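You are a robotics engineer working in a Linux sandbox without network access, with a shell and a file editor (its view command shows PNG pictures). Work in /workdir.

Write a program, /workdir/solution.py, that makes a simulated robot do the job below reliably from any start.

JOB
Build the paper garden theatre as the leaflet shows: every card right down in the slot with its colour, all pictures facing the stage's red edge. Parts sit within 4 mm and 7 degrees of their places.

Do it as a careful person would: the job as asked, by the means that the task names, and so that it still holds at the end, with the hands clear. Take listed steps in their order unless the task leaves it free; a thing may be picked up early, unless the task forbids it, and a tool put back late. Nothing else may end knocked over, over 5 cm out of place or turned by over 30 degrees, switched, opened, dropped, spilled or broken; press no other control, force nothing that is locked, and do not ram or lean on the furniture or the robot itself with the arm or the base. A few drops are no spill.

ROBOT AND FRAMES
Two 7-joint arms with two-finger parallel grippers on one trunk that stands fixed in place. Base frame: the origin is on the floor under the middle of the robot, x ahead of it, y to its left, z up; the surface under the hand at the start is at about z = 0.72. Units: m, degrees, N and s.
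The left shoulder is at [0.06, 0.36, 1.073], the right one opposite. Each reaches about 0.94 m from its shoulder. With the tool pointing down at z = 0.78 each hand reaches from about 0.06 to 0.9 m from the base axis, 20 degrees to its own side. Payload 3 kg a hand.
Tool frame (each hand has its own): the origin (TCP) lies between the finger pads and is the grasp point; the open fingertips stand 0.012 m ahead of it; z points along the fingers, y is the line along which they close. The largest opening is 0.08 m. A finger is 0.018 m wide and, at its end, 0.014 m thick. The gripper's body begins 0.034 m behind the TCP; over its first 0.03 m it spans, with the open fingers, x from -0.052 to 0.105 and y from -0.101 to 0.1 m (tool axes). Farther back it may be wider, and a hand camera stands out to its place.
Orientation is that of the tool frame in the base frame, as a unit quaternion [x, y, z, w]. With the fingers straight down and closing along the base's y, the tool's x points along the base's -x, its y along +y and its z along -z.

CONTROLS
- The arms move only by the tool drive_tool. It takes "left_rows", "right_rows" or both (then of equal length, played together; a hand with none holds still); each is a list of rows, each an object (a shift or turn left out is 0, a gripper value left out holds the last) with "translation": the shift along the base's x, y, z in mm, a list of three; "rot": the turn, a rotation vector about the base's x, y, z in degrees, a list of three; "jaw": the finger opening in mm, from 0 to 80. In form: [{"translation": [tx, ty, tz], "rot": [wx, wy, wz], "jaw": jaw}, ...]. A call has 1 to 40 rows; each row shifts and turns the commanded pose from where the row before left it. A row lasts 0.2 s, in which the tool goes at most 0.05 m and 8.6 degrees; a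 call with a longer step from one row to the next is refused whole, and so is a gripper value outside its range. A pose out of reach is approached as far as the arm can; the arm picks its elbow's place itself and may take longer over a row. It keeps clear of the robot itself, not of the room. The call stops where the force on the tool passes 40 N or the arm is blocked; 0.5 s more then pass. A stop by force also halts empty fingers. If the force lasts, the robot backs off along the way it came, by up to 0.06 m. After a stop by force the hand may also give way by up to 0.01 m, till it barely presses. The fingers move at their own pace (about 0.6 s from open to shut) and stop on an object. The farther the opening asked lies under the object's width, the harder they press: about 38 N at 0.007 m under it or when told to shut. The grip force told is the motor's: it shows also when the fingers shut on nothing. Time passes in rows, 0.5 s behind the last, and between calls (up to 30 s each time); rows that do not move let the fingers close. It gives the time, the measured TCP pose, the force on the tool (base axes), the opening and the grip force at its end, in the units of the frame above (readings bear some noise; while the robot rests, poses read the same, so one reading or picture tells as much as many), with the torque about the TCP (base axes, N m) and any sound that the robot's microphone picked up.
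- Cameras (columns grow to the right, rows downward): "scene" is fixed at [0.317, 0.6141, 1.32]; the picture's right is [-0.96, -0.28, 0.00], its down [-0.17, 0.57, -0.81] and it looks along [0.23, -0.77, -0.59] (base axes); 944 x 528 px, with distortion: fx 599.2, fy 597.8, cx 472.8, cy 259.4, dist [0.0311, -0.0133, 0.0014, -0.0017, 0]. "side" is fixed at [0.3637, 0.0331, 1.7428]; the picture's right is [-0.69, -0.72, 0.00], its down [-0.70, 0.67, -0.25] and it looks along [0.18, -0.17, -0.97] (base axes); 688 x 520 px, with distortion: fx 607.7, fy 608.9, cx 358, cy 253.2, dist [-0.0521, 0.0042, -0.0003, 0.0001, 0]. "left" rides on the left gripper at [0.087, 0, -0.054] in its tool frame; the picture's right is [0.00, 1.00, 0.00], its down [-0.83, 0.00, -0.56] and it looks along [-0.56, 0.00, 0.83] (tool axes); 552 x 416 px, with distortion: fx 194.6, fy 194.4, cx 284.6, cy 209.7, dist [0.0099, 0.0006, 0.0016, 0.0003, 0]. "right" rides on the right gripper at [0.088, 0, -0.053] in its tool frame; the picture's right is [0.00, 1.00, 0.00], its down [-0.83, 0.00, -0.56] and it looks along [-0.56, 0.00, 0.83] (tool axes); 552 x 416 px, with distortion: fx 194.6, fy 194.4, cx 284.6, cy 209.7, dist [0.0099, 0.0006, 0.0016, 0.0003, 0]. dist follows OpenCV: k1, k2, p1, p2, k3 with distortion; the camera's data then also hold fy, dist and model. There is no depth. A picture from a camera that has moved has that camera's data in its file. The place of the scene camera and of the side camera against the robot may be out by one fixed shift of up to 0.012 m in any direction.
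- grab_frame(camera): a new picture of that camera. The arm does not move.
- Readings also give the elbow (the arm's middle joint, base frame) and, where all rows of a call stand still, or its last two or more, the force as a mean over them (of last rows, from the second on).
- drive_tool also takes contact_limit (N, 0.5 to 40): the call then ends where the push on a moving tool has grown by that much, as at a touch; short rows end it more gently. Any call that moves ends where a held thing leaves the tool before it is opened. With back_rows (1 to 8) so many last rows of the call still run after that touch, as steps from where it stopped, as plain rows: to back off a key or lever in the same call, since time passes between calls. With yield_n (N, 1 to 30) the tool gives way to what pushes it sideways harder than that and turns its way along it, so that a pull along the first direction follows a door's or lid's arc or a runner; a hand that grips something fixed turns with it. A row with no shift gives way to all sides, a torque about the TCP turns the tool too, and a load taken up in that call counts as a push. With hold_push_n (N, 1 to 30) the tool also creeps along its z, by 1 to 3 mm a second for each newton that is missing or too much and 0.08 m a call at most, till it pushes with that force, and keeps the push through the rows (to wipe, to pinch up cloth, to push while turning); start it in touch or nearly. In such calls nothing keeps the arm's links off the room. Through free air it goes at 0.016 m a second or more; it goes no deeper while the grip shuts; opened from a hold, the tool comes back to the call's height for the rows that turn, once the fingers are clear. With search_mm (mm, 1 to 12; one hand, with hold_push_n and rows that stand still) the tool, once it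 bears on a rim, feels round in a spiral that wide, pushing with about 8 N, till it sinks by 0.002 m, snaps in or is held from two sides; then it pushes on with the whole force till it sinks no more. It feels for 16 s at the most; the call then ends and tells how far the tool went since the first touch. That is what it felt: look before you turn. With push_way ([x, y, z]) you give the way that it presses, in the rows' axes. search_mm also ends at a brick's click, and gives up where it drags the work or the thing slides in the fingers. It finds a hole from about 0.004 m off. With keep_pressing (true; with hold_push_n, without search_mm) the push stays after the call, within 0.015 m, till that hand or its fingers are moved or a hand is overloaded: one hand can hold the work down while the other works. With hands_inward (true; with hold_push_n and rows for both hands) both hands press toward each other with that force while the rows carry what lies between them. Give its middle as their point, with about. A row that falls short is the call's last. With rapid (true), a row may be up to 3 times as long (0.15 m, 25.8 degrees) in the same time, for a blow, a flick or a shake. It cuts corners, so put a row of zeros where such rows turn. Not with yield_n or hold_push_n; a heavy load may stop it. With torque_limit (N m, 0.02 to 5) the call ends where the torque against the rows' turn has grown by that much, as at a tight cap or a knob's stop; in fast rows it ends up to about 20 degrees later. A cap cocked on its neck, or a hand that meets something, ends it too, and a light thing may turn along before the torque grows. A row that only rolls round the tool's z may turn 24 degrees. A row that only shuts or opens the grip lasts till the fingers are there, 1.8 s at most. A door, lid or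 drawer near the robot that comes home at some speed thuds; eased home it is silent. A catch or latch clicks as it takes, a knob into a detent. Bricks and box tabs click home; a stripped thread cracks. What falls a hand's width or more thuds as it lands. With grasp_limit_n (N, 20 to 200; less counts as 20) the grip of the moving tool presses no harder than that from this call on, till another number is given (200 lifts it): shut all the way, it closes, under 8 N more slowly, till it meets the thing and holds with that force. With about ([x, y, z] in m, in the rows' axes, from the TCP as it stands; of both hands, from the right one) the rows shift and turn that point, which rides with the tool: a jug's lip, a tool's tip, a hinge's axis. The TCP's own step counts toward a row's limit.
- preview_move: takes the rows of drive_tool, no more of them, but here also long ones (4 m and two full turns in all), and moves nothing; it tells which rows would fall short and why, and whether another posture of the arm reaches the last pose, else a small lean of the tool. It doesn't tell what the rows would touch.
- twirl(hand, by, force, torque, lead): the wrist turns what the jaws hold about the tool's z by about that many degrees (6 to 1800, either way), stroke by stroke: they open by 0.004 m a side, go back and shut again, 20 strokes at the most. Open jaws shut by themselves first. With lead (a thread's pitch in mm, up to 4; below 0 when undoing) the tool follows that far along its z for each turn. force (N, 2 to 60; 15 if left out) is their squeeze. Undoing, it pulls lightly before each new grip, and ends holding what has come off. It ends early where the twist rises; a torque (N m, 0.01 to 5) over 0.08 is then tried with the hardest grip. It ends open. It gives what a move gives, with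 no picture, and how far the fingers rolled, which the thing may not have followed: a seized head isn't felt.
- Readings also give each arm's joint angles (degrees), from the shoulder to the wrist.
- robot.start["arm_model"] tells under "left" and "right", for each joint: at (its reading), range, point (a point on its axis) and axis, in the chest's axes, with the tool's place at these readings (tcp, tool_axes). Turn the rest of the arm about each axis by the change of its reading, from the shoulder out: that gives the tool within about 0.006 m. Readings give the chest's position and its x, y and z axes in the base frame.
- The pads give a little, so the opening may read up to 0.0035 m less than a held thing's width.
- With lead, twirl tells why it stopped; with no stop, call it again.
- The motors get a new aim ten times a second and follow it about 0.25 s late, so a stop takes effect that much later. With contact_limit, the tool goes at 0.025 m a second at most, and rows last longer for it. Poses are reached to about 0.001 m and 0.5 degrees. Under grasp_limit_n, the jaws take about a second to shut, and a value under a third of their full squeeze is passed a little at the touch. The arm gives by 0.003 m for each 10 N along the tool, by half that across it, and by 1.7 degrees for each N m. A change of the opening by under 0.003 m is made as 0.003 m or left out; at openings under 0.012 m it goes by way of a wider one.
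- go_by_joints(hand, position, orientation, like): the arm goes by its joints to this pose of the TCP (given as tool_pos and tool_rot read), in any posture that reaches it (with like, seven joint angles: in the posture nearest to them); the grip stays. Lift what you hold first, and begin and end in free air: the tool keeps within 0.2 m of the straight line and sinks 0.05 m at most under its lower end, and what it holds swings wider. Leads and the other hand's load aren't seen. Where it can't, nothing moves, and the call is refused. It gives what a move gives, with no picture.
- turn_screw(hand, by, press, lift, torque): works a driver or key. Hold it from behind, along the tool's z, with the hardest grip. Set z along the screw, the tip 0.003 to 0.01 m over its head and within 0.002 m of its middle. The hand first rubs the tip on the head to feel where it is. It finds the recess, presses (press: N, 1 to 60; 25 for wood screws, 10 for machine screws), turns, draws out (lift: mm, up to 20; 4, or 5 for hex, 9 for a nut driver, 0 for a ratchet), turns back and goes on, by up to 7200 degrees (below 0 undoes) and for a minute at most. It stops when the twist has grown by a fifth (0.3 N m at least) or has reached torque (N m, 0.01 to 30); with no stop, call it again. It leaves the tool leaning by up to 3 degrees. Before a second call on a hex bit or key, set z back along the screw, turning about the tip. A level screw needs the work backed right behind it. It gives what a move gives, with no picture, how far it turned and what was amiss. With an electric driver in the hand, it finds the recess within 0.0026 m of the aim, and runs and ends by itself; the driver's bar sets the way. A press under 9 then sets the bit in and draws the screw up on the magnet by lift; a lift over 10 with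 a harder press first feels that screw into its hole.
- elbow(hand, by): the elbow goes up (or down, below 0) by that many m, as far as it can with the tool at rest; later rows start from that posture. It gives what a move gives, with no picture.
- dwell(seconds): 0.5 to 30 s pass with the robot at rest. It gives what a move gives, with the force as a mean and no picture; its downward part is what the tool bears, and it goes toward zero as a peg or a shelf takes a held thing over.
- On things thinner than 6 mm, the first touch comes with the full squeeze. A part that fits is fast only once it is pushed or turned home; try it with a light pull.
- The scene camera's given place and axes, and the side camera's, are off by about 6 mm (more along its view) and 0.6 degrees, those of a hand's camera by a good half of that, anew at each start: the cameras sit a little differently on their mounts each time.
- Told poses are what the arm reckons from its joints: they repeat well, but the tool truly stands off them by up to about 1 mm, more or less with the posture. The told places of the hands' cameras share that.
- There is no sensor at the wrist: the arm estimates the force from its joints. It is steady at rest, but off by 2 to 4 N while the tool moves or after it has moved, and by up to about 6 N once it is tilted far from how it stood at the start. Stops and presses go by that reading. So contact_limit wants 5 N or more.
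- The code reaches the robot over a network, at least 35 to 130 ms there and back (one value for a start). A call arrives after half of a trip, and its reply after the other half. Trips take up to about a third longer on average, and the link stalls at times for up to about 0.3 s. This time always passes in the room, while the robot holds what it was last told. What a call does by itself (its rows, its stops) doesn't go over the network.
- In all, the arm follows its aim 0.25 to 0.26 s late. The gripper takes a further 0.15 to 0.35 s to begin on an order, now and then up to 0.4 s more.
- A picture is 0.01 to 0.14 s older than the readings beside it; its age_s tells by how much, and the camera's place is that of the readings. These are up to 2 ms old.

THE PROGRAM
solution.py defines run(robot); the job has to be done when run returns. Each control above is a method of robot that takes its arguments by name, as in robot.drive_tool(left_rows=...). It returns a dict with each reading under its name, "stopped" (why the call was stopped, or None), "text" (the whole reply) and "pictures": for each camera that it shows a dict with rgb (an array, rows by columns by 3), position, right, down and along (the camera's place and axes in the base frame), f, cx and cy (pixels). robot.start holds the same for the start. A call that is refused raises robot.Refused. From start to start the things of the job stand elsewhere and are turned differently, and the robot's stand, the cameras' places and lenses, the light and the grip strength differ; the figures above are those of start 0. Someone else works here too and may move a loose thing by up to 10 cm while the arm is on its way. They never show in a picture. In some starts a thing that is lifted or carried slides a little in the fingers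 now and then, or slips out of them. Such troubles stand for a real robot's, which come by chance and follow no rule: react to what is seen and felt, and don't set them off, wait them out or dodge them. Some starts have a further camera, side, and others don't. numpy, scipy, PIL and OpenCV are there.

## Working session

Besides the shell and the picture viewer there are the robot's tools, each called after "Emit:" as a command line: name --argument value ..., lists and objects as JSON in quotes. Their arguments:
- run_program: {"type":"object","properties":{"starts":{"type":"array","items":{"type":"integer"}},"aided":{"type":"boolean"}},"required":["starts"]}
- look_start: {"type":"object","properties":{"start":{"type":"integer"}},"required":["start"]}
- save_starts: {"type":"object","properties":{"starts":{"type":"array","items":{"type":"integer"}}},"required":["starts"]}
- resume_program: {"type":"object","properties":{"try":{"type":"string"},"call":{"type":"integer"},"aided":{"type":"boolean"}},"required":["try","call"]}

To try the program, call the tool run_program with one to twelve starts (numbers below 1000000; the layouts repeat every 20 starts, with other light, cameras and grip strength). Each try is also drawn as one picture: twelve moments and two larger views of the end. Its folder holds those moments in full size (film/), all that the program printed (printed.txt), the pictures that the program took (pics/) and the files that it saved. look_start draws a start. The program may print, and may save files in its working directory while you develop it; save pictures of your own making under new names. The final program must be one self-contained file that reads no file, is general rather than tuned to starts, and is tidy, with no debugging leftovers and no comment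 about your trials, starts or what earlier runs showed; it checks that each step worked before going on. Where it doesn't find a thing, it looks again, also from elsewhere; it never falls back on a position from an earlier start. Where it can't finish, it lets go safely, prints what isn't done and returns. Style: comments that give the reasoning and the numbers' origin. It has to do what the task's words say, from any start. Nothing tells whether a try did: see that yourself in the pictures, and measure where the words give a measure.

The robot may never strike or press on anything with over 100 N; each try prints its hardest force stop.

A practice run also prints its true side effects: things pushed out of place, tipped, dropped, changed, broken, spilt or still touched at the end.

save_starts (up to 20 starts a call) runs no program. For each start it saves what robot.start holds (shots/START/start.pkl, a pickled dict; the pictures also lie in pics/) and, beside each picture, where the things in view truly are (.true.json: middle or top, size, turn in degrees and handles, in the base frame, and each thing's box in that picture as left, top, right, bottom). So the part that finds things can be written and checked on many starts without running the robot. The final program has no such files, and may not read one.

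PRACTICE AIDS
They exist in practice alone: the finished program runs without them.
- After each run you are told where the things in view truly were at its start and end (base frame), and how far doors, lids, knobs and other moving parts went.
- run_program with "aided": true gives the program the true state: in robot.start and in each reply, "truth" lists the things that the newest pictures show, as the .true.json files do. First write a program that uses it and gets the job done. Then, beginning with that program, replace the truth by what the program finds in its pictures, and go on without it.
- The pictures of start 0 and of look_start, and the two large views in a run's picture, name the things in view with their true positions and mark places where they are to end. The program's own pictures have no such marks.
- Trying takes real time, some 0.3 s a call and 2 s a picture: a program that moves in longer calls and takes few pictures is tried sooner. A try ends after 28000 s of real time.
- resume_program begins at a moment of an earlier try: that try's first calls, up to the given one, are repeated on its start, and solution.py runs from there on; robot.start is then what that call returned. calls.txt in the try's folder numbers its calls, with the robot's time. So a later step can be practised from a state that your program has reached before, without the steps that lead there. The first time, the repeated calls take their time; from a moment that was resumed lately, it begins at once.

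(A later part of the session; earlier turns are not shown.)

```bash
cd /workdir && cat src/c_vision.py
```

```text
# ---------------------------------------------------------------------------
# Seeing: known shapes are matched to the edges and colours of pictures
# ---------------------------------------------------------------------------

ZOOM = 2     # pictures are straightened at twice their size, for sub-pixel edges
COARSE = 4   # what hides what is kept for every fourth of those pixels


class Layer:
    """Two values for each pixel, packed into small integers since many views are kept."""

    def __init__(self, values, limit, kind=np.uint8, shrink=1):
        self.zero, self.shrink = np.iinfo(kind).max // 2, shrink
        self.scale = np.float32(limit / self.zero)
        values = cv2.resize(values, None, fx=1 / shrink, fy=1 / shrink, interpolation=cv2.INTER_AREA)
        self.packed = (np.clip(values, -limit, limit) / self.scale + (self.zero + 0.5)).astype(kind)

    def unpack(self, packed):
        return (packed.astype(np.float32) - self.zero) * self.scale

    def at(self, pixels):
        return self.unpack(cv2.remap(self.packed, (pixels + 0.5) / self.shrink - 0.5, None,
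                                     cv2.INTER_LINEAR, borderMode=cv2.BORDER_REPLICATE))


class View:
    """One picture from a hand's camera."""

    def __init__(self, picture, tool):
        self.tool, self.fixed = tool, []   # fixed: the hands, as they stood in the way
        axes = np.stack([picture[k] for k in ("right", "down", "along")], 1)
        # The camera's told axes are finer than the tool's, but its told place has
        # an error that doesn't turn with the hand: hang it on the tool's place.
        self.anchor = pose(tool[:3, 3], Rotation.from_matrix(axes).as_matrix())
        self.told_mount = shift(*place(inverse(self.anchor), 1000 * np.array(picture["position"])))
        self.pose = self.anchor @ self.told_mount
        self.white = np.zeros(2, np.float32)
        f, cx, cy = (picture[k] for k in ("f", "cx", "cy"))
        self.f, self.centre = ZOOM * f, np.float32([ZOOM * cx, ZOOM * cy])
        self.size = ZOOM * np.array(picture["rgb"].shape[1::-1])
        lens = np.array([[f, 0, cx], [0, picture.get("fy", f), cy], [0, 0, 1]])
        ideal = np.array([[self.f, 0, ZOOM * cx], [0, self.f, ZOOM * cy], [0, 0, 1]])
        maps = cv2.initUndistortRectifyMap(lens, np.array(picture.get("dist", np.zeros(5)), float),
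                                           None, ideal, self.size.tolist(), cv2.CV_32FC1)
        rgb = cv2.remap(np.ascontiguousarray(picture["rgb"]), *maps, cv2.INTER_CUBIC,
                        borderMode=cv2.BORDER_REPLICATE)
        smooth = cv2.GaussianBlur(rgb.astype(np.float32), (0, 0), 1.0)
        colours = chroma(smooth)
        self.chroma = Layer(colours, 1.8, shrink=ZOOM)
        # Gradients of logarithms are the same in sun and shade; colour counts for
        # more than brightness, since shadows have little of it.
        layers = np.dstack([np.log(smooth + 12).mean(-1), 1.5 * colours])
        gx, gy = (cv2.Sobel(layers, -1, *way, scale=ZOOM / 8) for way in ((1, 0), (0, 1)))
        xx, xy, yy = (gx * gx).sum(-1), (gx * gy).sum(-1), (gy * gy).sum(-1)
        strength = np.dstack([xx - yy, 2 * xy])
        self.strength = Layer(strength, 1.5, np.uint16)
        # Edge direction as a doubled angle, of length 1 for any clear edge; 0.045
        # per pixel is about three times the cameras' grain.
        self.ways = {0: Layer(strength / (xx + yy + 0.045 ** 2)[..., None], 1.0)}
        self.depth = self.kept = None

    def edge_ways(self, blur):
        if blur not in self.ways:
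            ways = cv2.GaussianBlur(self.ways[0].unpack(self.ways[0].packed), (0, 0), blur)
            self.ways[blur] = Layer(ways * np.float32(np.hypot(1, blur / 3)), 1.8, shrink=ZOOM if blur > 1 else 1)
        return self.ways[blur]

    def without(self, things, blanks=(), doubt=0.0):
        """The same view without the edges of these things and without all of the blank ones,
        so that only what is new counts. An edge that runs there is missed by the share 'doubt'."""
        kept = cv2.resize(np.uint8(copy.copy(self).cover(blanks).depth > 9999), self.size.tolist())
        for thing in things:
            for wire in thing.shape.wires:
                points = place(inverse(self.pose) @ thing.pose, wire)
                if points[:, 2].min() > 25:
                    cv2.polylines(kept, [np.int32(points[:, :2] / points[:, 2:] * self.f + self.centre)],
                                  True, 0, 3 * ZOOM)
        view = copy.copy(self)
        view.ways = {0: Layer(self.ways[0].unpack(self.ways[0].packed) * kept[..., None], 1.0)}
        view.kept = Layer(np.maximum(np.float32(kept), doubt), 1.0, shrink=COARSE)
        return view

    def cover(self, things):
        """Note how far each ray gets before one of these things stops it."""
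        pixels = grid(*(np.arange(COARSE / 2, n, COARSE) for n in self.size[::-1]))[:, ::-1]
        rays = np.c_[(pixels - self.centre) / self.f, np.ones(len(pixels))].astype(np.float32)
        lengths = np.linalg.norm(rays, axis=1)
        depth = np.full(len(rays), 1e4, np.float32)
        for thing in things:
            shape, own = thing.shape, inverse(thing.pose) @ self.pose
            eye, middle = own[:3, 3], place(inverse(own), shape.middle)
            tangent = np.sqrt(max(middle @ middle - shape.radius ** 2, 0))
            near = np.flatnonzero((rays @ middle > tangent * lengths) | (tangent == 0))
            ways = rays[near] @ own[:3, :3].T + 1e-9
            ends = np.stack([(np.r_[corner, z] - eye) / ways
                             for corner, z in zip((shape.low, shape.high), shape.faces)])
            first, last = np.maximum(ends.min(0).max(1), 1), ends.max(0).min(1)
            near, ways, first, last = (a[first < last] for a in (near, ways, first, last))
            for share in (0.02, 0.35, 0.65, 0.98):
                at = first + share * (last - first)
                hit = shape.outside(eye + ways * at[:, None]) < 0.5
                depth[near[hit]] = np.minimum(depth[near[hit]], at[hit])
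        depth = depth.reshape(self.size[1] // COARSE, -1)
        self.depth = np.pad(cv2.erode(depth, np.ones((2, 2), np.uint8))[2:-2, 2:-2], 2)
        return self

    def project(self, points):
        """Pixels of points in the camera's frame, and which of them nothing hides."""
        pixels = (points[..., :2] * (self.f / np.maximum(points[..., 2:], 1)) + self.centre)
        pixels = np.clip(pixels, -9, 9999).astype(np.float32)
        limit = cv2.remap(self.depth, pixels / COARSE - 0.5, None, cv2.INTER_NEAREST)
        return pixels, (points[..., 2] < limit + 4) & (points[..., 2] > 25)


def likeness(seen, colour):
    """1 for the same colour, 0 for another. Strong colours fade most in glare."""
    spread = 0.17 + 0.22 * np.linalg.norm(colour, axis=-1)
    return np.exp(-((seen - colour) ** 2).sum(-1) / (2 * spread ** 2))


def rate(shape, poses, views, blur=0):
    """For each pose: how well edges agree, how well colours do, and the share that shows.

    Edges give 0 for chance and near 1 for a clean outline. Colours count against
    the grounds: the stage's green, and the wood of board, holders and table.
    """
    points, ways, printed, walls = shape.edges["coarse" if blur else "fine"]
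    points, ways, walls, spots = (np.float32(a.T) for a in (points, ways, walls, shape.spots))
    sums = np.zeros((6, len(poses)), np.float32)
    for view, start in itertools.product(views, range(0, len(poses), 2000)):
        own = np.float32(inverse(view.pose) @ poses[start:start + 2000])
        middle = own[:, :3, :3] @ np.float32(shape.middle) + own[:, :3, 3]
        inside = np.flatnonzero(np.abs(middle[:, :2]).max(1) < 1.5 * middle[:, 2])
        if not len(inside):
            continue
        own, rows = own[inside], start + inside
        front = (own[:, :3, 2] * middle[inside]).sum(1) < 0
        face = own[:, :3, 3] + own[:, :3, 2] * np.float32(np.where(front, *shape.faces[::-1]))[:, None]
        # Behind a wall that is turned to the camera, the far face's rim is the outline.
        eye = -(face[:, None] @ own[:, :3, :2])[:, 0]
        behind = (eye @ walls > (points * walls).sum(0)) * np.float32(np.where(front, -CARD, CARD))[:, None]
        at = (own[:, :3, :2] @ points + face[..., None] + own[:, :3, 2:3] * behind[:, None]).transpose(0, 2, 1)
        way = own[:, :3, :2] @ ways
        pixels, shows = view.project(at)
        far = np.maximum(at[..., 2], 25)
        dx, dy = ((way[:, i] - at[..., i] / far * way[:, 2]) / far for i in (0, 1))
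        length = np.sqrt(dx * dx + dy * dy) + 1e-9
        seen = view.edge_ways(blur).at(pixels)
        agree = (seen[..., 0] * (dy * dy - dx * dx) - 2 * seen[..., 1] * dx * dy) / length ** 2
        # Near and square views count most, as they show the most pixels of the shape.
        # Seen edge on, any shape is a line, and any line fits it.
        square = np.abs((own[:, :3, 2] * unit(middle[inside])).sum(1))
        weight = (np.minimum(100 * length, 0.9) ** 2 * (front[:, None] | ~printed)
                  * np.minimum(0.1 + 3 * square, 1)[:, None])
        sums[0, rows] += (agree * weight * shows).sum(1)
        sums[1, rows] += (weight * shows * (view.kept.at(pixels) if view.kept else 1)).sum(1)
        sums[2, rows] += weight.sum(1)
        pixels, shows = view.project((own[:, :3, :2] @ spots + face[..., None]).transpose(0, 2, 1))
        seen = view.chroma.at(pixels) - view.white
        wanted = np.where(front[:, None, None], shape.colours, shape.back)
        agree = likeness(seen, wanted) - np.maximum(*(likeness(seen, ground) * (1 - likeness(wanted, ground))
                                                      for ground in chroma([WOOD, LAWN])))
        area = square / (middle[inside] ** 2).sum(1)
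        sums[3, rows] += (agree * shows).mean(1) * area * 1e4
        sums[4, rows] += shows.mean(1) * area * 1e4
        sums[5, rows] += area * 1e4
    # A pose can't win by hiding most of itself, or by lying where views are poor.
    edges = sums[0] / (np.maximum(sums[1], 0.4 * sums[2]) + 0.05 * len(printed))
    colours = sums[3] / (np.maximum(sums[4], 0.4 * sums[5]) + 0.03)
    return edges, colours, sums[1] / (sums[2] + 1e-6)


def merit(shape, poses, views, blur=0):
    edges, colours, _ = rate(shape, poses, views, blur)
    return edges + 0.5 * colours


def face_vote(shape, where, views):
    """Toward 0.5 if a card's faces are as this pose has them, toward -0.5 if it is the other
    way round. Where the front is painted the back is plain, within 0.12 in any light."""
    votes, weights = 0.0, 1e-9
    for view in views if len(shape.painted) else ():
        own = inverse(view.pose) @ where
        pixels, shows = view.project(place(own, shape.painted)[None])
        plain = norm(view.chroma.at(pixels) - view.white - shape.back) < 0.12
        middle = place(own, shape.middle)
        area = dot(own[:3, 2], middle) / norm(middle) ** 3   # above 0 from behind
        votes += ((plain - 0.5) * shows).mean() * area
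        weights += max(shows.mean(), 0.3) * abs(area)
    return votes / weights


def jiggled(shape, poses, sixes):
    """Poses shifted and turned about the shape's middle, in its own axes."""
    return poses @ pose(shape.middle) @ step(sixes) @ pose(-shape.middle)


def upended(shape, poses):
    """The same places the other way up, where an outline often fits nearly as well."""
    return jiggled(shape, poses, np.array([0, 0, 0, 0, 0, 180]))


def climb(shape, poses, views, spread, blurs=(5, 5, 3, 3, 2, 2, 1, 0, 0), tries=80):
    """Improve several poses at once by ever smaller random steps; best first."""
    dice = np.random.default_rng(0)
    poses = np.array(poses)
    for i, blur in enumerate(blurs):
        sixes = dice.normal(size=(len(poses), tries, 6)) * spread * 0.15 ** (i / len(blurs))
        sixes[:, 0] = 0
        tried = jiggled(shape, poses[:, None], sixes)
        merits = merit(shape, tried.reshape(-1, 4, 4), views, blur).reshape(-1, tries)
        poses, merits = tried[np.arange(len(poses)), merits.argmax(1)], merits.max(1)
    order = np.argsort(-merits)
    return poses[order], merits[order]


def best_apart(shape, poses, merits, count, apart):
    """The best poses, leaving out those that lie within 'apart' mm of a better one."""
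    order = np.argsort(-merits)[:200 * count]
    marks = np.array([np.r_[shape.low, 0, 1], np.r_[shape.high, 0, 1], np.r_[shape.middle, 1]])
    spots = poses[order][:, :3] @ marks.T
    free, kept = np.ones(len(order), bool), []
    while free.any() and len(kept) < count:
        kept.append(np.argmax(free))
        free &= np.linalg.norm(spots - spots[kept[-1]], axis=1).max(1) > apart
    return poses[order[kept]]


def shortlist(shape, batches, views, blur, count, apart):
    """The best poses out of more than are good to keep at once."""
    kept, merits = [], []
    for poses in batches:
        rated = merit(shape, poses, views, blur)
        best = np.argsort(-rated)[:10 * count]
        kept.append(poses[best])
        merits.append(rated[best])
    return best_apart(shape, np.concatenate(kept), np.concatenate(merits), count, apart)


def edge_offsets(shape, where, view, reach):
    """How many pixels beside the shape's edges the picture has them, with weights and
    with the change of these offsets for each of the six ways that the shape can move."""
    points, ways, printed, walls = shape.edges["fine"]
    own = inverse(view.pose) @ where
    eye = inverse(own)[:3, 3]
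    near, far = shape.faces[::-1] if eye[2] > shape.middle[2] else shape.faces
    # The near face shows its whole rim, the far face what lies behind a wall in view.
    behind, ahead = dot(eye[:2] - points, walls) > 0, ~printed | (near > far)
    points = np.vstack([np.c_[points[pick], np.full(pick.sum(), z)]
                        for pick, z in ((ahead, near), (behind, far))])
    at, way = place(own, points), np.vstack([ways[ahead], ways[behind]]) @ own[:3, :2].T
    pixels, shows = (a[0] for a in view.project(at[None]))
    flat = at[:, :2] / np.maximum(at[:, 2:], 25)
    along = way[:, :2] - flat * way[:, 2:]
    normal = unit(np.c_[along[:, 1], -along[:, 0]])
    steps = np.linspace(-reach, reach, 17)
    seen = view.strength.at(np.float32(pixels[:, None] + normal[:, None] * steps[:, None]))
    nx, ny = normal[:, :1], normal[:, 1:]
    energy = np.maximum(seen[..., 0] * (nx * nx - ny * ny) + 2 * seen[..., 1] * nx * ny, 0)
    pull = energy ** 1.5 * np.exp(-(1.3 * steps / reach) ** 2) + 1e-12
    weights = shows * energy.max(1) / (energy.max(1) + 0.03 ** 2)
    weights *= np.minimum(np.linalg.norm(along, axis=1), 1)
    slope = np.c_[normal, -(normal * flat).sum(1)] * view.f / np.maximum(at[:, 2:], 25) @ own[:3, :3]
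    return (pull @ steps / pull.sum(1), weights,
            np.c_[slope, np.radians(np.cross(points, slope))])


def fit(shape, guess, views, sigma, reaches=(6, 5, 4, 3, 3)):
    """Least squares on the edges, held to the guess by sigma (mm and degrees, own axes).
    Returns the pose and its covariance."""
    where, prior = guess, np.diag(1 / np.square(np.array(sigma, float)))
    for reach in reaches:
        offsets, weights, slopes = (np.concatenate(a) for a in zip(
            *[edge_offsets(shape, where, view, reach) for view in views]))
        strayed, change = six_of(inverse(guess) @ where), np.zeros(6)
        for scale in (0.4, 0.2, 0.2, 0.2):
            robust = weights / (1 + ((offsets - slopes @ change) / (scale * reach)) ** 2)
            known = slopes.T @ (slopes * robust[:, None]) + prior
            change = np.linalg.solve(known, slopes.T @ (robust * offsets) - prior @ strayed)
        where = where @ step(change)
    return where, np.linalg.inv(known)


def hand_eye(shape, stage, views, mount):
    """The camera's place on its hand, and the stage's pose, from views of the stage.

    Half turns of the hand tell a shifted camera from a shifted stage, and leans tell
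    its height. Told poses scatter by about 0.3 mm and 0.05 degrees between postures.
    """
    guess, values = (mount, stage), np.zeros(12)
    for reaches in ((20, 16, 12, 10, 8, 6, 5, 4, 3), (8, 6, 5, 4, 3, 3)):
        sights = []
        for view in views:
            view.pose = view.anchor @ mount
            where, spread = fit(shape, stage, [view], (8, 8, 8, 1, 1, 1), reaches)
            lever = np.eye(6)
            lever[:3, 3:] = np.radians(np.cross(np.eye(3), place(inverse(stage), view.tool[:3, 3])))
            spread += lever @ np.diag(np.repeat([0.3, 0.05], 3) ** 2) @ lever.T
            sights.append((view.anchor, inverse(view.pose) @ where,
                           np.linalg.cholesky(np.linalg.inv(spread)).T))

        def misfit(values):
            camera, back = guess[0] @ step(values[:6]), inverse(guess[1] @ step(values[6:]))
            errors = [weight @ six_of(back @ anchor @ camera @ seen) for anchor, seen, weight in sights]
            # Mounts are off by some 4 mm and 0.4 degrees; the table is level.
            return np.r_[np.ravel(errors), values / (4, 4, 4, 0.4, 0.4, 0.4, 50, 50, 3, 0.15, 0.15, 50)]

        values = least_squares(misfit, values, loss="soft_l1").x
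        mount, stage = guess[0] @ step(values[:6]), guess[1] @ step(values[6:])
    return mount, stage
```

```bash
cd /workdir && cat src/d_room.py src/e_grips.py
```

```text
# ---------------------------------------------------------------------------
# What stands where, and how much room there is
# ---------------------------------------------------------------------------

BOARD_X, BOARD_Y = (-200, 128), (-388, 400)   # the board under the kit, in the stage's frame
HOLDER = 10.0                                 # height of the holders and of the stage's cleats
TALLEST = 113.0 - STAGE_HEIGHT                # a wide card on the board, over the stage's top


def gaps(movers, things, enough=25.0):
    """For each pose of the movers, their least distance from the things, up to 'enough'."""
    least = np.full(len(movers[0].pose), enough)
    for mover, thing in itertools.product(movers, things):
        middles = place(inverse(thing.pose), place(mover.pose, mover.shape.middle))
        if np.all(thing.shape.gap(middles) > mover.shape.radius + enough):
            continue
        there = inverse(thing.pose) @ mover.pose
        pairs = (mover.shape, there, thing.shape), (thing.shape, inverse(there), mover.shape)
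        near = np.flatnonzero(np.max([b.gap(place(at, a.middle)) - a.radius for a, at, b in pairs], 0) < least)
        for first, (a, at, b) in itertools.product(range(0, len(near), 300), pairs):
            some = near[first:first + 300]
            least[some] = np.minimum(least[some], b.gap(place(at[some], a.skin)).min(1))
    return least


def open_lines(eyes, points, things):
    """For each eye, which of the points no thing hides from it."""
    clear = np.ones((len(eyes), len(points)), bool)
    for thing in things:
        shape, back = thing.shape, inverse(thing.pose)
        starts = place(back, points)
        ways = place(back, eyes)[:, None] - starts + 1e-9
        ends = np.stack([(np.r_[corner, z] - starts) / ways
                         for corner, z in zip((shape.low, shape.high), shape.faces)])
        first, last = np.maximum(ends.min(0).max(-1), 0), np.minimum(ends.max(0).min(-1), 1)
        clear &= (first >= last) | (shape.outside(starts + ways * (first + last)[..., None] / 2) > 0)
    return clear


class Relief:
    """How high things reach round a place, in cells of 2 mm."""

    def __init__(self, things, centre):
        self.corner, self.heights = centre[:2] - 400, np.zeros((400, 400), np.float32)
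        outlines = [place(thing.pose, thing.shape.skin) for thing in things]
        for points in sorted(outlines, key=lambda points: points[:, 2].max()):
            cv2.fillConvexPoly(self.heights, cv2.convexHull(self.cells(points)), float(points[:, 2].max()))

    def cells(self, points):
        return np.int32((points[..., :2] - self.corner) / 2)

    def under(self, points):
        columns, rows = np.moveaxis(self.cells(points), -1, 0)
        return self.heights[rows, columns]


class Room:
    """The stage, the parts and the furniture. The kit goes where the stage goes, since
    holders and cleats are on one loose board."""

    def __init__(self):
        self.parts = kit_parts()
        self.stage = Thing("stage", stage_shape(self.parts))
        floor, top, (x0, x1), (y0, y1) = -STAGE_HEIGHT, -STAGE_HEIGHT - BOARD, BOARD_X, BOARD_Y
        self.fittings = [Thing("cleats", Block(-103, 83, -88, 88, floor, floor + HOLDER), np.eye(4))]
        self.board = Thing("board", Block(x0, x1, y0, y1, top, floor), np.eye(4))
        self.table = Thing("table", Block(x0 - 25, x1 + 300, y0 - 300, y1 + 300, top - 40, top), np.eye(4))
        # The leaflet leans back by 35 degrees behind the board. Nothing is looked at far
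        # beyond the board's ends, so the hands keep within bounds there.
        self.leaflet = Thing("leaflet", Block(0, 60, y0, y1, 0, 300), shift(x1 + 10, 0, top) @ turn(y=35))
        bounds = [Thing("bound", Block(-600, 600, y, y + 100, -100, 700), np.eye(4)) for y in (y0 - 400, y1 + 450)]
        self.furniture = [self.board, self.table, self.leaflet] + bounds

    def set_stage(self, where):
        if self.stage.pose is None:
            change, moved = where, self.fittings + self.furniture
        else:
            change, moved = where @ inverse(self.stage.pose), self.fittings + [self.board] + self.parts
        for thing in moved:
            if thing.pose is not None:
                thing.pose = change @ thing.pose
        self.stage.pose = where

    def add_holder(self, part):
        """A holder is 16 mm thick and ends 6 mm beyond the card's foot; a comb has two posts."""
        half = part.shape.skin[part.shape.skin[:, 1] < HOLDER, 0].max() + 6
        spans = [(-51, -39, 0, 13), (39, 51, 0, 13)] if part.kind == "comb" else [(-half, half, 0, HOLDER)]
        self.fittings += [Thing("holder", Block(*span, -8, 8), part.pose) for span in spans]
        # The holders stand square to the stage.
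        own = inverse(self.stage.pose) @ part.pose
        part.holder = Slot(pose([*own[:2, 3], -STAGE_HEIGHT], own[:3, :3].round()), HOLDER)

    def of_kind(self, *kinds):
        return [part for part in self.parts if part.kind in kinds]

    def kit(self, *but):
        return [thing for thing in self.parts + self.fittings + [self.stage]
                if thing.pose is not None and thing not in but]

    def pose_of(self, slot):
        return self.stage.pose @ slot.pose

    def misplacement(self, part, slot):
        """How far a part's middle is from its place, how far above it, and its turn.
        A comb has no picture and is the same either way round."""
        there = self.pose_of(slot)
        off = place(part.pose, part.shape.middle) - place(there, part.shape.middle)
        ways = turn(y=[0, 180 if part.kind == "comb" else 0])
        return norm(off), off[2], angle_between(part.pose @ ways, there).min()

    def sits_in(self, part, slot):
        """The job allows 4 mm and 7 degrees. A wide card that is right down leans in the play
        of its slot, by up to 6 mm at its top, until the combs set it upright."""
        limits = 6 if part.kind == "wide" else 3.9, 2, 6
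        return part.pose is not None and np.all(np.less(self.misplacement(part, slot), limits))

    def is_home(self, part):
        return self.sits_in(part, part.seat)

    def ground(self):
        """All that a card may lie on, other cards aside."""
        return self.fittings + [self.stage, self.board, self.table]

    def fallen_poses(self, part, spots, dice):
        """A random pose of a fallen part over each spot, let down onto what is there."""
        count, (x, y) = len(spots), (self.pose_of(part.seat) if part.last is None else part.last)[:2, 2]
        facing = np.degrees(np.arctan2(x, -y))
        any_way, between = lambda: dice.uniform(0, 360, count), lambda a, b: dice.uniform(a, b, count)
        # Its yaw, slope and roll: lying, leaning, on an edge, or toppled over its foot. In
        # the last two cases it most likely still faces as it did.
        kinds = [(any_way(), 180 * dice.integers(2, size=count), any_way()),
                 (any_way(), between(-30, 30) + 180 * dice.integers(2, size=count), any_way()),
                 (any_way(), between(30, 150), any_way()),
                 (dice.normal(facing, 8, count), np.full(count, 90), any_way()),
                 (dice.normal(facing, 15, count), dice.normal(90, 45, count), dice.normal(0, 12, count))]
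        yaw, slope, roll = np.array(kinds)[dice.choice(5, count, p=(0.22, 0.15, 0.18, 0.2, 0.25)), :, np.arange(count)].T
        poses = shift(*spots.T) @ turn(z=yaw) @ turn(x=slope) @ turn(z=roll) @ pose(-part.shape.middle)
        points = place(poses, at_level(np.vstack([part.shape.edges["coarse"][0], part.shape.spots[::3]])))
        # It rests on top of other cards, or on the ground and perhaps against them.
        rises = [(Relief(things, spots.mean(0)).under(points) - points[..., 2]).max(1) + CARD / 2
                 for things in (self.kit(part) + self.ground(), self.ground())]
        return shift(z=np.where(dice.random(count) < 0.6, *rises)) @ poses

    def spot_fallen(self, part, centre, views):
        """Poses near a place that explain what is new in the views, best first, with merits."""
        shape, dice, count = part.shape, np.random.default_rng(1), 10000
        poses, merits = np.zeros((0, 4, 4)), np.zeros(0)

        def remote(poses):
            """Most cards land within 50 mm, and hardly any beyond 140."""
            return 0.15 * (norm(place(poses, shape.middle)[:, :2] - centre[:2]) / 140) ** 2

        # A wrong turn at the right place still fits in part, so later draws go there.
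        for draw in range(24):
            if draw < 6 or draw % 3 == 0:
                spots = dice.normal(centre[:2], 55, (count, 2))
            else:
                spots = dice.normal(place(poses, shape.middle)[dice.integers(300, size=count), :2], shape.span / 8)
            drawn = self.fallen_poses(part, spots[norm(spots - centre[:2]) < 140], dice)
            # A figure is too small to come to rest on the tops of the wide cards.
            if part.kind == "figure":
                drawn = drawn[place(drawn, shape.middle)[:, 2] < self.stage.pose[2, 3] + 65]
            poses, merits = np.r_[poses, drawn], np.r_[merits, merit(shape, drawn, views, 5) - remote(drawn)]
            best = np.argsort(-merits)[:3000]
            poses, merits = poses[best], merits[best]
        spread, apart = np.array([4, 4, 4, 8, 8, 8]), shape.span / 12
        poses, merits = climb(shape, best_apart(shape, poses, merits, 400, apart), views, spread, (5, 4, 3), 30)
        # It may also have dropped straight into a slot.
        slots = np.array([self.pose_of(slot) for other in self.of_kind(part.kind)
                          for slot in (other.seat, other.holder)
                          if slot and not any(self.sits_in(tenant, slot) for tenant in self.of_kind(part.kind))])
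        poses = np.r_[best_apart(shape, poses, merits - remote(poses), 40, apart), upended(shape, poses[:5]),
                      best_apart(shape, slots, merit(shape, slots, views, 3), 3, apart)]
        poses, merits = climb(shape, poses, views, 0.7 * spread, (4, 3, 3, 2, 2, 1, 1, 0))
        # Only a slot lets it sink into anything.
        sunk = gaps([Thing("hope", shape, poses)], self.kit(part) + self.furniture) < -3
        return poses, merits - remote(poses) - 0.15 * (sunk & (distance_between(poses[:, None], slots).min(1) > 4))


# ---------------------------------------------------------------------------
# Ways to hold a card
# ---------------------------------------------------------------------------

# The tool's poses in the card's frame and the widths between the pads, once the card is held
# and as the fingers first touch it, and how poor each grip is.
Grips = namedtuple("Grips", "poses widths reaches spans costs")
FACES = turn(x=[0, 180])
SCOOP = 3.0
SOLE = grid([-9, 0, 9], [1, 7, 14, 20], [FINGERTIP])   # what a fingertip passes over as it closes


def firm_grips(poses, widths, costs):
    """Grips in which the card stays as the fingers find it."""
    return Grips(poses, widths, poses, widths, costs)


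def joined(*sets):
    return Grips(*map(np.concatenate, zip(*sets)))


def lever_cost(shape, poses):
    """Far from the card's middle, and most of all sideways, a grip lets it turn."""
    return norm(poses[:, :2, 3] - shape.middle[:2]) / 150 + np.abs(poses[:, 0, 3]) / 100


def face_grips(shape):
    """The pads on the two faces, the fingers coming over the edge from any side."""
    spacing = shape.span / 24
    u, v, lean = grid(spacing * np.arange(-12, 13), np.arange(1, shape.high[1], 3),
                      [0, 10, -10, 20, -20, 30, -30, 45, -45, 60, -60, 90, -90, 135, -135, 180]).T
    poses = shift(u, v) @ turn(z=lean) @ turn(x=90)
    covered = np.clip(0.5 - shape.outside(place(poses, PAD)) / 3, 0, 1).mean(1)
    poses = (poses[covered > 0.55, None] @ SIDES).reshape(-1, 4, 4)
    costs = 4 * (1 - np.repeat(covered[covered > 0.55], 2)) + lever_cost(shape, poses)
    clear = gaps(gripper(poses, CARD)[2:], [Thing("card", shape, np.eye(4))], 6.0) >= 6
    return firm_grips(poses[clear], np.full(clear.sum(), CARD), costs[clear])


def scoop_grips(shape, where, faces):
    """Face grips on a card that is too flat for them: the fingers come steeper, one under its
    raised edge and one with its tip on the face. Lifted, it swings into the grip about that tip."""
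    back = np.arange(45)
    inside = shape.outside(place(faces.poses, grid([-7, 0, 7], [0], FINGERTIP - back))).reshape(-1, 3, len(back)) < 0
    depths = (inside.any(1) * back).max(1) + 0.5
    index, skew = grid(np.flatnonzero(inside[:, :, 2].all(1) & (depths < 24)), [20, 35, 50, 65]).T
    poses, depths, sine, cosine = faces.poses[index], depths[index], np.sin(np.radians(skew)), np.cos(np.radians(skew))
    spans, upper = depths * sine + CARD * cosine, np.sign((where @ poses)[:, 2, 1])
    reaches = (poses @ shift(0, upper * CARD / 2, FINGERTIP) @ turn(x=upper * skew)
               @ shift(0, -upper * spans / 2, -FINGERTIP))
    # The card's edge has to be well up the lower pad, or it slips off.
    hold = depths * cosine - CARD * sine
    costs = faces.costs[index] + SCOOP + skew / 15 + np.maximum(12 - hold, 0) / 4
    good = np.flatnonzero((hold > 5) & ((where @ reaches)[:, 2, 2] < -0.6))
    good = good[gaps(gripper(reaches[good], opening(spans[good])), [Thing("card", shape, np.eye(4))], 2.0) >= 2]
    return Grips(poses[good], faces.widths[index[good]], reaches[good], spans[good], costs[good])


def facing_edges(points, spacing):
    """Where level fingers can close on these points of a card's upper face: the yaw, the two
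    touches, how far these are beside the fingers' middle, and how long."""
    for yaw in range(0, 180, 10):
        along, across, _ = place(turn(z=-yaw), points).T
        for track in np.arange(along.min() - 4, along.max() + 4, spacing):
            under = np.flatnonzero(np.abs(along - track) < FINGER.faces[1])
            under = under[np.argsort(across[under])]
            for piece in np.split(under, 1 + np.flatnonzero(np.diff(across[under]) > 3)):
                touches = [piece[np.abs(across[piece] - across[end]) < 0.5] for end in piece[[0, -1]]]
                start, end = max(along[t].min() for t in touches), min(along[t].max() for t in touches)
                middle = (start + end) / 2
                # The two touches must face each other, well inside the fingers' width.
                if end - start > 1 and abs(middle - track) < 5:
                    first, last = (points[t[np.abs(along[t] - middle).argmin()]] for t in touches)
                    yield np.r_[yaw, first, last, middle - track, end - start]


def edge_grips(shape, where, ground):
    """The fingertips on two facing edges of a card that lies or leans. They close level and
    up to 8 mm deep, so that they keep the card if it slips off what it leans on."""
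    rim = np.vstack([along_edge(ring, 0.4)[0] for ring in shape.rings])
    points = place(where, at_level(np.vstack([rim, shape.inner_points(1.0, 0.0)]), np.sign(where[2, 2]) * CARD / 2))
    # A card may be measured a few mm low, but it can't be in the ground.
    sunk = ground.under(points) + CARD * abs(where[2, 2]) - points[:, 2]
    points[:, 2] += sunk[sunk < 4].max(initial=0)
    pairs = np.array(list(facing_edges(points, shape.span / 24))).reshape(-1, 9)
    # The hand may lean either way, to keep clear of things.
    index, pitch = grid(np.arange(len(pairs)), np.arange(-60, 61, 20)).T
    yaw, first, last, aside, length = (np.squeeze(a) for a in np.hsplit(pairs[index], [1, 4, 7, 8]))
    widths, rise = norm((last - first)[:, :2]), np.abs(last - first)[:, 2]
    # Under the touches goes the fingers' end or, if they lean, its lowest corner.
    lowest = np.where(pitch == 0, -aside, np.sign(pitch) * FINGER.faces[1])
    tools = (pose((first + last) / 2) @ shift(z=-rise / 2 - 8) @ turn(z=yaw) @ turn(y=180 - pitch)
             @ shift(-lowest, 0, -FINGERTIP))
    soles = np.hstack([place(tools @ side @ shift(y=widths / 2), SOLE) for side in SIDES])
    depth = 8 - np.maximum((ground.under(soles) - soles[..., 2]).max(1), 0)
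    poses = inverse(where) @ shift(z=8 - depth) @ tools
    costs = (1.5 * np.maximum(1 - length / 10, 0) + np.abs(aside) / 10 + np.abs(pitch) / 40
             + (widths / 40) ** 2 + rise / 12 + np.maximum(3 - depth, 0) + lever_cost(shape, poses))
    # Rubber holds an edge that is up to 30 degrees off square; the pads are 16 mm long.
    good = np.flatnonzero((6 < widths) & (widths < 66) & (rise < np.minimum(0.58 * widths, 16)) & (depth > 1.5)
                          & ((pitch == 0) | (np.abs(aside) < 2)))
    poses, widths, costs = (poses[good, None] @ SIDES).reshape(-1, 4, 4), widths[good].repeat(2), costs[good].repeat(2)
    card = [Thing("card", shape, np.eye(4))]
    clear = (gaps(gripper(poses, opening(widths)), card, 3.0) >= 3) & (gaps(gripper(poses, widths + 4)[:2], card) > 0)
    return firm_grips(poses[clear], widths[clear], costs[clear])


def opening(width, tip=0.0, height=0.0):
    """The opening on the way in and out: 6 mm of air on either side, and room for the
    top of a card that the fingers are to tip."""
    return width + 12 + 2 * height * np.sin(np.radians(np.abs(tip)))


def tipped(degrees):
    """A card tipped forward or back in the play of its slot."""
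    return shift(y=3) @ turn(x=degrees) @ shift(y=-3)
```

```bash
cd /workdir && cat src/f_hand.py src/h_route.py
```

```text
# ---------------------------------------------------------------------------
# The arms
# ---------------------------------------------------------------------------

UP = np.array([0.0, 0.0, 1.0])
DOWN = turn(y=180)   # fingers straight down, camera toward the robot


class Trouble(Exception):
    """A step didn't work. The job looks again and goes on from what it sees."""


class NoWay(Trouble):
    """A hand can't get to where it is wanted, and stands safely short of it."""


class NoGrip(NoWay):
    """There is no grip that gets a part from where it is into its slot."""


def pointing(yaw, pitch=0.0):
    """Fingers down; a pitch above 0 leans them away from the camera's side."""
    return turn(z=yaw) @ turn(y=-np.asarray(pitch)) @ DOWN


def glides(start, goal):
    """Closely spaced poses from start to goal, for each way that the hand can spin."""
    leans, yaws = [], []
    for tool in (start, goal):
        leans.append(unit(np.cross(tool[:3, 2], UP)) * arccos(-tool[2, 2]))
        yaws.append(six_of(turn(*-leans[-1]) @ tool @ DOWN)[5])
    short = wrapped(yaws[1] - yaws[0])
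    for spin in (short, short - np.copysign(360, short)):
        count = max(distance_between(start, goal) / 6, abs(spin) / 3, norm(leans[1] - leans[0]) / 3)
        share = np.linspace(0, 1, 2 + int(count))
        yield (pose(start[:3, 3] + np.outer(share, goal[:3, 3] - start[:3, 3]))
               @ turn(*(leans[0] + np.outer(share, leans[1] - leans[0])).T)
               @ pointing(yaws[0] + share * spin))


class Hand:
    """One arm with its gripper and camera."""

    def __init__(self, robot, name):
        self.robot, self.name, self.side = robot, name, 1 if name == "left" else -1
        self.model = robot.start["arm_model"][name]
        self.chest = pose(1000 * np.array(robot.start["chest position"]), np.transpose(robot.start["chest axes"]))
        self.shoulder = place(self.chest, 1000 * np.array(self.model["point"][0]))
        self.other = None
        self.failures = []                          # poses at which a step went wrong
        self.part = self.grip = self.width = None   # what it holds, and the tool's pose on it
        self.read(robot.start)
        view = View(robot.start["pictures"][name], self.tool)
        self.mount = view.told_mount
        self.eye = inverse(self.tool) @ view.pose   # the camera in the tool's frame
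        self.white = np.zeros(2, np.float32)
        # Beside its own shoulder and high up, it is out of the other arm's way.
        self.rest = shift(420, 450 * self.side, 1070) @ DOWN

    def read(self, reply):
        self.tool = pose(1000 * np.array(reply[self.name + "_tool_pos"]),
                         Rotation.from_quat(reply[self.name + "_tool_rot"]).as_matrix())
        self.jaw = 1000 * reply[self.name + "_grip_width"]
        self.force = np.array(reply[self.name + "_wrist_force"])
        self.elbow = 1000 * np.array(reply[self.name + "_elbow"])
        self.joints = np.array(reply[self.name + "_joint angles"])
        if self.part:
            self.part.pose = self.tool @ inverse(self.grip)

    def solids(self):
        return gripper(self.tool, self.jaw)

    def usage(self, tools):
        """How near these poses are to the arm's limits with the elbow straight up: 0 while
        it is easy, and 1 a little short of a limit.

        From the arm's model: upper arm 326.6 mm, forearm 392.8 mm with its axis 12.1
        degrees off that line, then 88 mm aside and 207 mm along the tool to the TCP.
        """
        z = tools[..., :3, 2]
        flange = tools[..., :3, 3] - 207 * z - self.shoulder
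        forearm, level = unit(flange), unit(np.cross(UP, flange))
        for _ in range(3):
            # The wrist's hinge is square to the tool; the elbow swings to keep it near level.
            hinge = unit(np.cross(forearm, z) + 0.6 * (level - z * dot(level, z)[..., None]))
            outward = np.cross(z, hinge)
            wrist = flange - 88 * outward
            stretch, way = norm(wrist), unit(wrist)
            droop = np.radians(12.1 + arccos((392.8 ** 2 + stretch ** 2 - 326.6 ** 2) / (2 * 392.8 * stretch)))
            forearm = way * np.cos(droop)[..., None] - unit(np.cross(way, level)) * np.sin(droop)[..., None]
        # The wrist bends back to -33 degrees; the last joint turns 164 degrees either way.
        bend = np.degrees(np.arctan2(dot(forearm, outward), dot(forearm, z)))
        twist = np.degrees(np.arctan2(dot(tools[..., :3, 1], outward), -dot(tools[..., :3, 0], outward)))
        twist = np.abs(wrapped(twist - 45 * self.side))
        return np.stack([(10 - bend) / 25, (stretch - 670) / 43, (340 - stretch) / 60,
                         (twist - 110) / 44, (340 - tools[..., 0, 3]) / 50], -1).clip(0)

    def strain(self, tools):
        """How awkward these poses are; infinite out of reach. A straight wrist counts
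        most, since it may flip over."""
        used, across = self.usage(tools), np.maximum(-self.side * tools[..., 1, 3] - 50, 0)
        costs = used ** 2 @ (2, 1, 1, 1, 1) + arccos(-tools[..., 2, 2]) / 40 + across / 150
        return np.where(used.max(-1) > 1, np.inf, costs)

    def is_wound_up(self):
        """Whether a joint is at its end, or the wrist has flipped over."""
        low, high = np.transpose(self.model["range"])
        return (min((self.joints - low).min(), (high - self.joints).min()) < 3
                or abs(self.joints[4]) > 110 and self.joints[5] < 15)

    def unwinding(self):
        """The tool's way as the joints go back to an easy posture, high up. The wrist is
        bent well before it turns back, so that the robot has to follow that turn."""
        joints, easy = self.joints.copy(), np.array([10 * self.side, -25, 0, 145, 0, 55, 0])
        if abs(joints[0]) > 90:   # the same arm, with the shoulder's joints half a turn round
            joints[:3] = wrapped(joints[:3] * (1, -1, 1) + (180, 0, 180))
        bent = np.where([1, 1, 1, 1, 0, 1, 0], easy, joints)
        changes = np.r_[np.linspace(joints, bent, 60), np.linspace(bent, easy, 60)] - self.model["at"]
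        path = self.chest
        for point, axis, change in zip(1000 * np.array(self.model["point"]), self.model["axis"], changes.T):
            path = path @ pose(point) @ turn(*np.outer(axis, change)) @ pose(-point)
        return path @ pose(1000 * np.array(self.model["tcp"]), np.transpose(self.model["tool_axes"]))

    def forearm(self, tools):
        """Points along the forearm, from the wrist toward a raised elbow."""
        wrist = place(tools, (0, 0, -207))[..., None, :]
        elbow = self.shoulder + 0.3 * (wrist - self.shoulder) + 270 * UP
        return wrist + np.array([[0], [0.3], [0.6]]) * (elbow - wrist)

    def arm_gap(self, tools):
        """By how much the forearms stay over 220 mm apart; nearer, the robot holds back."""
        return norm(self.forearm(tools)[..., None, :] - self.other.forearm(self.other.tool)).min((-1, -2)) - 220

    def order(self, control, **arguments):
        """Call a control and take in its readings; tells why it was stopped, if it was."""
        try:
            reply = control(**arguments)
        except self.robot.Refused as refusal:
            raise Trouble(f"a move was refused: {refusal}")
        self.read(reply)
        self.other.read(reply)
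        for hand in (self, self.other):
            if hand.part and (hand.jaw < 0.4 * hand.width or "left the tool" in (reply["stopped"] or "")):
                part, hand.part = hand.part, None
                part.last = part.slipped = part.pose
                part.pose = None
                raise Trouble(f"the {part.name} slipped out of the {hand.name} hand")
        return reply["stopped"]

    def drive(self, rows, **options):
        return self.order(self.robot.drive_tool, **{self.name + "_rows": rows}, **options)

    def tuck_elbow(self):
        """Turns of the hand swing the elbow aside, where it could meet a wall. Raising
        it would flip a wrist that is nearly straight, so then it gets more leeway."""
        aside = unit(np.cross(UP, place(self.tool, (0, 0, -207)) - self.shoulder))
        if abs(dot(self.elbow - self.shoulder, aside)) > (210 if self.usage(self.tool)[0] else 130):
            self.order(self.robot.elbow, hand=self.name, by=0.25)

    def follow(self, path, pace=40.0, jaw=None, still=0, **options):
        """Go along poses at some mm and at most 6 degrees a row; tells why it stopped short."""
        count = max(distance_between(path[1:], path[:-1]).sum() / pace,
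                    angle_between(path[1:], path[:-1]).sum() / 6)
        marks = np.linspace(0, len(path) - 1, 2 + int(count))
        index = np.minimum(marks.astype(int), len(path) - 2)
        poses = path[index] @ step(six_of(inverse(path[index]) @ path[index + 1]) * (marks - index)[:, None])
        rows = [{"translation": (b - a)[:3, 3].tolist(), "rot": six_of(b @ inverse(a))[3:].tolist()}
                for a, b in zip(poses, poses[1:])] + [{}] * still
        if jaw is not None:
            rows[0]["jaw"] = jaw
        for first in range(0, len(rows), 40):
            stopped = self.drive(rows[first:first + 40], **options)
            if stopped:
                return stopped
        return None

    def move(self, goal, **options):
        """Go straight to a pose near by."""
        return self.follow(next(glides(self.tool, goal)), **options)

    def feel(self, goal, limit=6.5, pace=2.0):
        """Creep to a pose; tells whether something was touched before it."""
        return bool(self.move(goal, pace=pace, contact_limit=limit))

    def set_jaw(self, jaw, **options):
        # The jolt of the first touch may halt the fingers; they go on when told again.
        for _ in range(3):
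            if not self.drive([{"jaw": jaw}], **options):
                return

    def shut(self, width):
        """Close on a card, the last bit from near by so as not to jolt it. Edge to edge it
        gets the lightest grip that there is."""
        self.set_jaw(width + 2.5, grasp_limit_n=200)
        self.set_jaw(0, grasp_limit_n=20 if width > CARD else 200)

    def view(self):
        view = View(self.robot.grab_frame(camera=self.name)["pictures"][self.name], self.tool)
        view.pose, view.white = view.anchor @ self.mount, self.white
        view.fixed = self.solids()[:-1] + self.other.solids()
        return view


# ---------------------------------------------------------------------------
# Which hand takes a part how
# ---------------------------------------------------------------------------

LIFT = 25.0       # enough to be out of any slot
AWKWARD = 6.0     # a direct way that costs more may be worse than a hand-over
TIGHT = 2.0       # the least air round the fingers: twice what a measured place may be off

# One hand's hold on a part: one of the grips, the opening on the way to it, and where the
# other hand presents the part, if it comes from there.
Hold = namedtuple("Hold", "hand grip width reach span jaw meeting")


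def crowding(air):
    """What it costs to have only so many mm of room."""
    return np.where(air < TIGHT, np.inf, np.maximum(5.5 - air, 0) / 4)


class Site:
    """What each grip costs one hand where a part is taken or set. Loose things may be
    in the way, at the price of moving them first."""

    def __init__(self, hand, part, where, grips, fixed, loose=(), seating=False):
        # Out at arm's length a standing card may be tipped in the play of its slot. A wide
        # one jams in its holder then, so it may only be set that way.
        most = 9 if part.kind == "figure" else 4.5 * seating
        tips = np.unique(most * (where[2, 1] > 0.95) * np.linspace(-1, 1, 7))
        poses, self.spans = (grips.poses, grips.widths) if seating else (grips.reaches, grips.spans)
        tools = (where @ tipped(tips))[:, None] @ poses
        costs = np.full(tools.shape[:2], np.inf)
        usable = (tools[..., 2, 2] < 0.1) & ((self.spans == CARD) | (tips == 0)[:, None] & (not seating))
        costs[usable] = np.maximum(hand.strain(tools[usable]), hand.strain(shift(z=2 * LIFT) @ tools[usable]))
        costs += (1.5 * (tips != 0) + np.abs(tips) / max(most, 1))[:, None]
        # What has failed is tried in another way next time.
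        for failure in hand.failures:
            costs += 1.5 * ((distance_between(tools, failure) < 12) & (angle_between(tools, failure) < 15))
        choice = costs.argmin(0), np.arange(len(poses))
        self.tools, self.costs, self.tips = tools[choice], costs[choice], tips[choice[0]]
        self.widths, self.fixed, self.loose, self.seating = grips.widths, fixed, loose, seating
        self.jaws = opening(self.spans, self.tips, 0 if seating else part.shape.high[1])
        self.known = np.full(len(self.costs), np.nan)

    def solids(self, which):
        """The gripper at these grips, and on its ways to and from them."""
        # Fingertips that take a lying card are meant to touch what it lies on.
        tools = shift(z=3.0 * (self.spans[which] > CARD)) @ self.tools[which]
        stages = [tools, shift(z=LIFT / 2) @ tools, shift(z=LIFT) @ tools]
        if not self.seating:
            stages += [tools @ shift(z=-STANDOFF / 2), tools @ shift(z=-STANDOFF)]
        # Nothing else may get between the fingers as they close.
        jaws = np.r_[self.widths[which], np.tile(self.jaws[which], len(stages))]
        return gripper(np.concatenate([tools] + stages), jaws)

    def air(self, which, things):
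        return gaps(self.solids(which), things, 5.5).reshape(-1, len(which)).min(0)

    def crowding(self, which):
        new = which[np.isnan(self.known[which])]
        if len(new):
            self.known[new] = crowding(self.air(new, self.fixed))
        new = new[np.isfinite(self.known[new])]
        for thing in self.loose if len(new) else ():
            self.known[new] += np.minimum(crowding(self.air(new, [thing])), 4)
        return self.known[which]


class Route:
    """The holds that bring a part from where it is into a slot: one if that can be, else
    with one or two hand-overs, as for a card that lies flat and is first taken by its edges.
    There are no holds if there is no way."""

    def __init__(self, crew, part, slot, grips, loose):
        self.crew, self.part, things = crew, part, crew.room.kit(part) + crew.room.furniture
        holder = crew.holder_of(part)
        if holder:
            grips = joined(firm_grips([holder.grip], [holder.width], [0.0]), grips)
        self.grips = grips
        fixed = [thing for thing in things if thing not in loose]
        self.picks = {hand: Site(hand, part, part.pose, grips, fixed, loose) for hand in crew.hands}
        self.seats = {hand: Site(hand, part, crew.room.pose_of(slot), grips, things, seating=True)
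                      for hand in crew.hands}
        if holder:
            # The grip that it has is the only first one, and costs nothing more.
            for pick in self.picks.values():
                pick.costs[:], pick.known[:], pick.tips[:] = np.inf, 0, 0
            self.picks[holder].costs[0] = 0
        ways = self.direct()
        if all(cost > AWKWARD for cost, _, _ in ways):
            ways += [(max(cost, AWKWARD), *way) for cost, *way in sorted(self.handed_over(), key=lambda way: way[0])]
        _, self.holds, self.tip = min(ways or [(0, [], 0)], key=lambda way: way[0])
        self.blockers = []
        if self.holds and loose:
            pick = self.picks[self.holds[0].hand]
            first = np.argmin(np.abs(pick.tools - part.pose @ self.holds[0].reach).sum((1, 2)), keepdims=True)
            self.blockers = [thing for thing in loose if pick.air(first, [thing])[0] < TIGHT]
            self.needed = [Thing("hand", solid.shape, where) for solid in pick.solids(first) for where in solid.pose]

    def hold(self, hand, index, meeting=None):
        (grip, width, reach, span, _), pick = (values[index] for values in self.grips), self.picks[hand]
        if meeting is None:
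            return Hold(hand, grip, width, tipped(pick.tips[index]) @ reach, span, pick.jaws[index], None)
        return Hold(hand, grip, width, reach, span, opening(span), meeting)

    def direct(self):
        ways = []
        for hand, pick in self.picks.items():
            seat = self.seats[hand]
            best, total = cheapest(self.grips.costs + pick.costs + seat.costs,
                                   lambda i: pick.crowding(i) + seat.crowding(i))
            ways += [(cost, [self.hold(hand, i)], seat.tips[i]) for i, cost in zip(best, total)]
        return ways

    def varied(self, costs, extra, count):
        """The cheapest grips that clearly differ from each other, with their totals."""
        costs, poses = costs.copy(), self.grips.reaches
        for _ in range(count):
            best, total = cheapest(costs, extra)
            if not len(best):
                return
            yield best[0], total[0]
            costs[(distance_between(poses, poses[best[0]]) < self.part.shape.span / 8)
                  & (angle_between(poses, poses[best[0]]) < 25)] = np.inf

    def sharing(self, hold, which):
        """What it costs to take these grips while the other hand has its hold."""
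        poses, giver = self.grips.poses[which], opening(hold.width)
        takers = gripper(np.concatenate([poses, poses @ shift(z=-20)]), opening(CARD))
        air = gaps(takers, gripper(hold.grip, giver) + gripper(hold.grip @ shift(z=-20), giver), 10.0)
        return crowding(air.reshape(2, -1).min(0) - 2)

    def onward(self, hold, total, last):
        """Holds in which the other hand can take over, and then seat the part if it is the last."""
        hand, seat = hold.hand.other, self.seats[hold.hand.other]
        # Fingers that point the same way can't both be there.
        opposed = self.grips.poses[:, :3, 2] @ hold.grip[:3, 2] < 0.3
        costs = np.where(opposed & (self.grips.spans == CARD), self.grips.costs, np.inf)
        extra = lambda i: self.sharing(hold, i) + (seat.crowding(i) if last else 0)
        for index, cost in self.varied(costs + (seat.costs if last else 0), extra, 3 if last else 6):
            meeting, strain = self.crew.meeting(self.part, hold.hand, hold.grip, self.grips.poses[index])
            if meeting is not None:
                yield self.hold(hand, index, meeting), total + cost + strain / 2, seat.tips[index]

    def handed_over(self):
        firsts = [(self.hold(hand, index), cost) for hand, pick in self.picks.items()
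                  for index, cost in self.varied(self.grips.costs + pick.costs, pick.crowding, 6)]
        firsts.sort(key=lambda first: first[1])
        ways = [(total, [first, last], tip) for first, cost in firsts
                for last, total, tip in self.onward(first, cost, True)]
        for first, cost in firsts:
            ways = ways or [(total, [first, middle, last], tip)
                            for middle, more, _ in self.onward(first, cost, False)
                            for last, total, tip in self.onward(middle, more, True)]
        return ways
```

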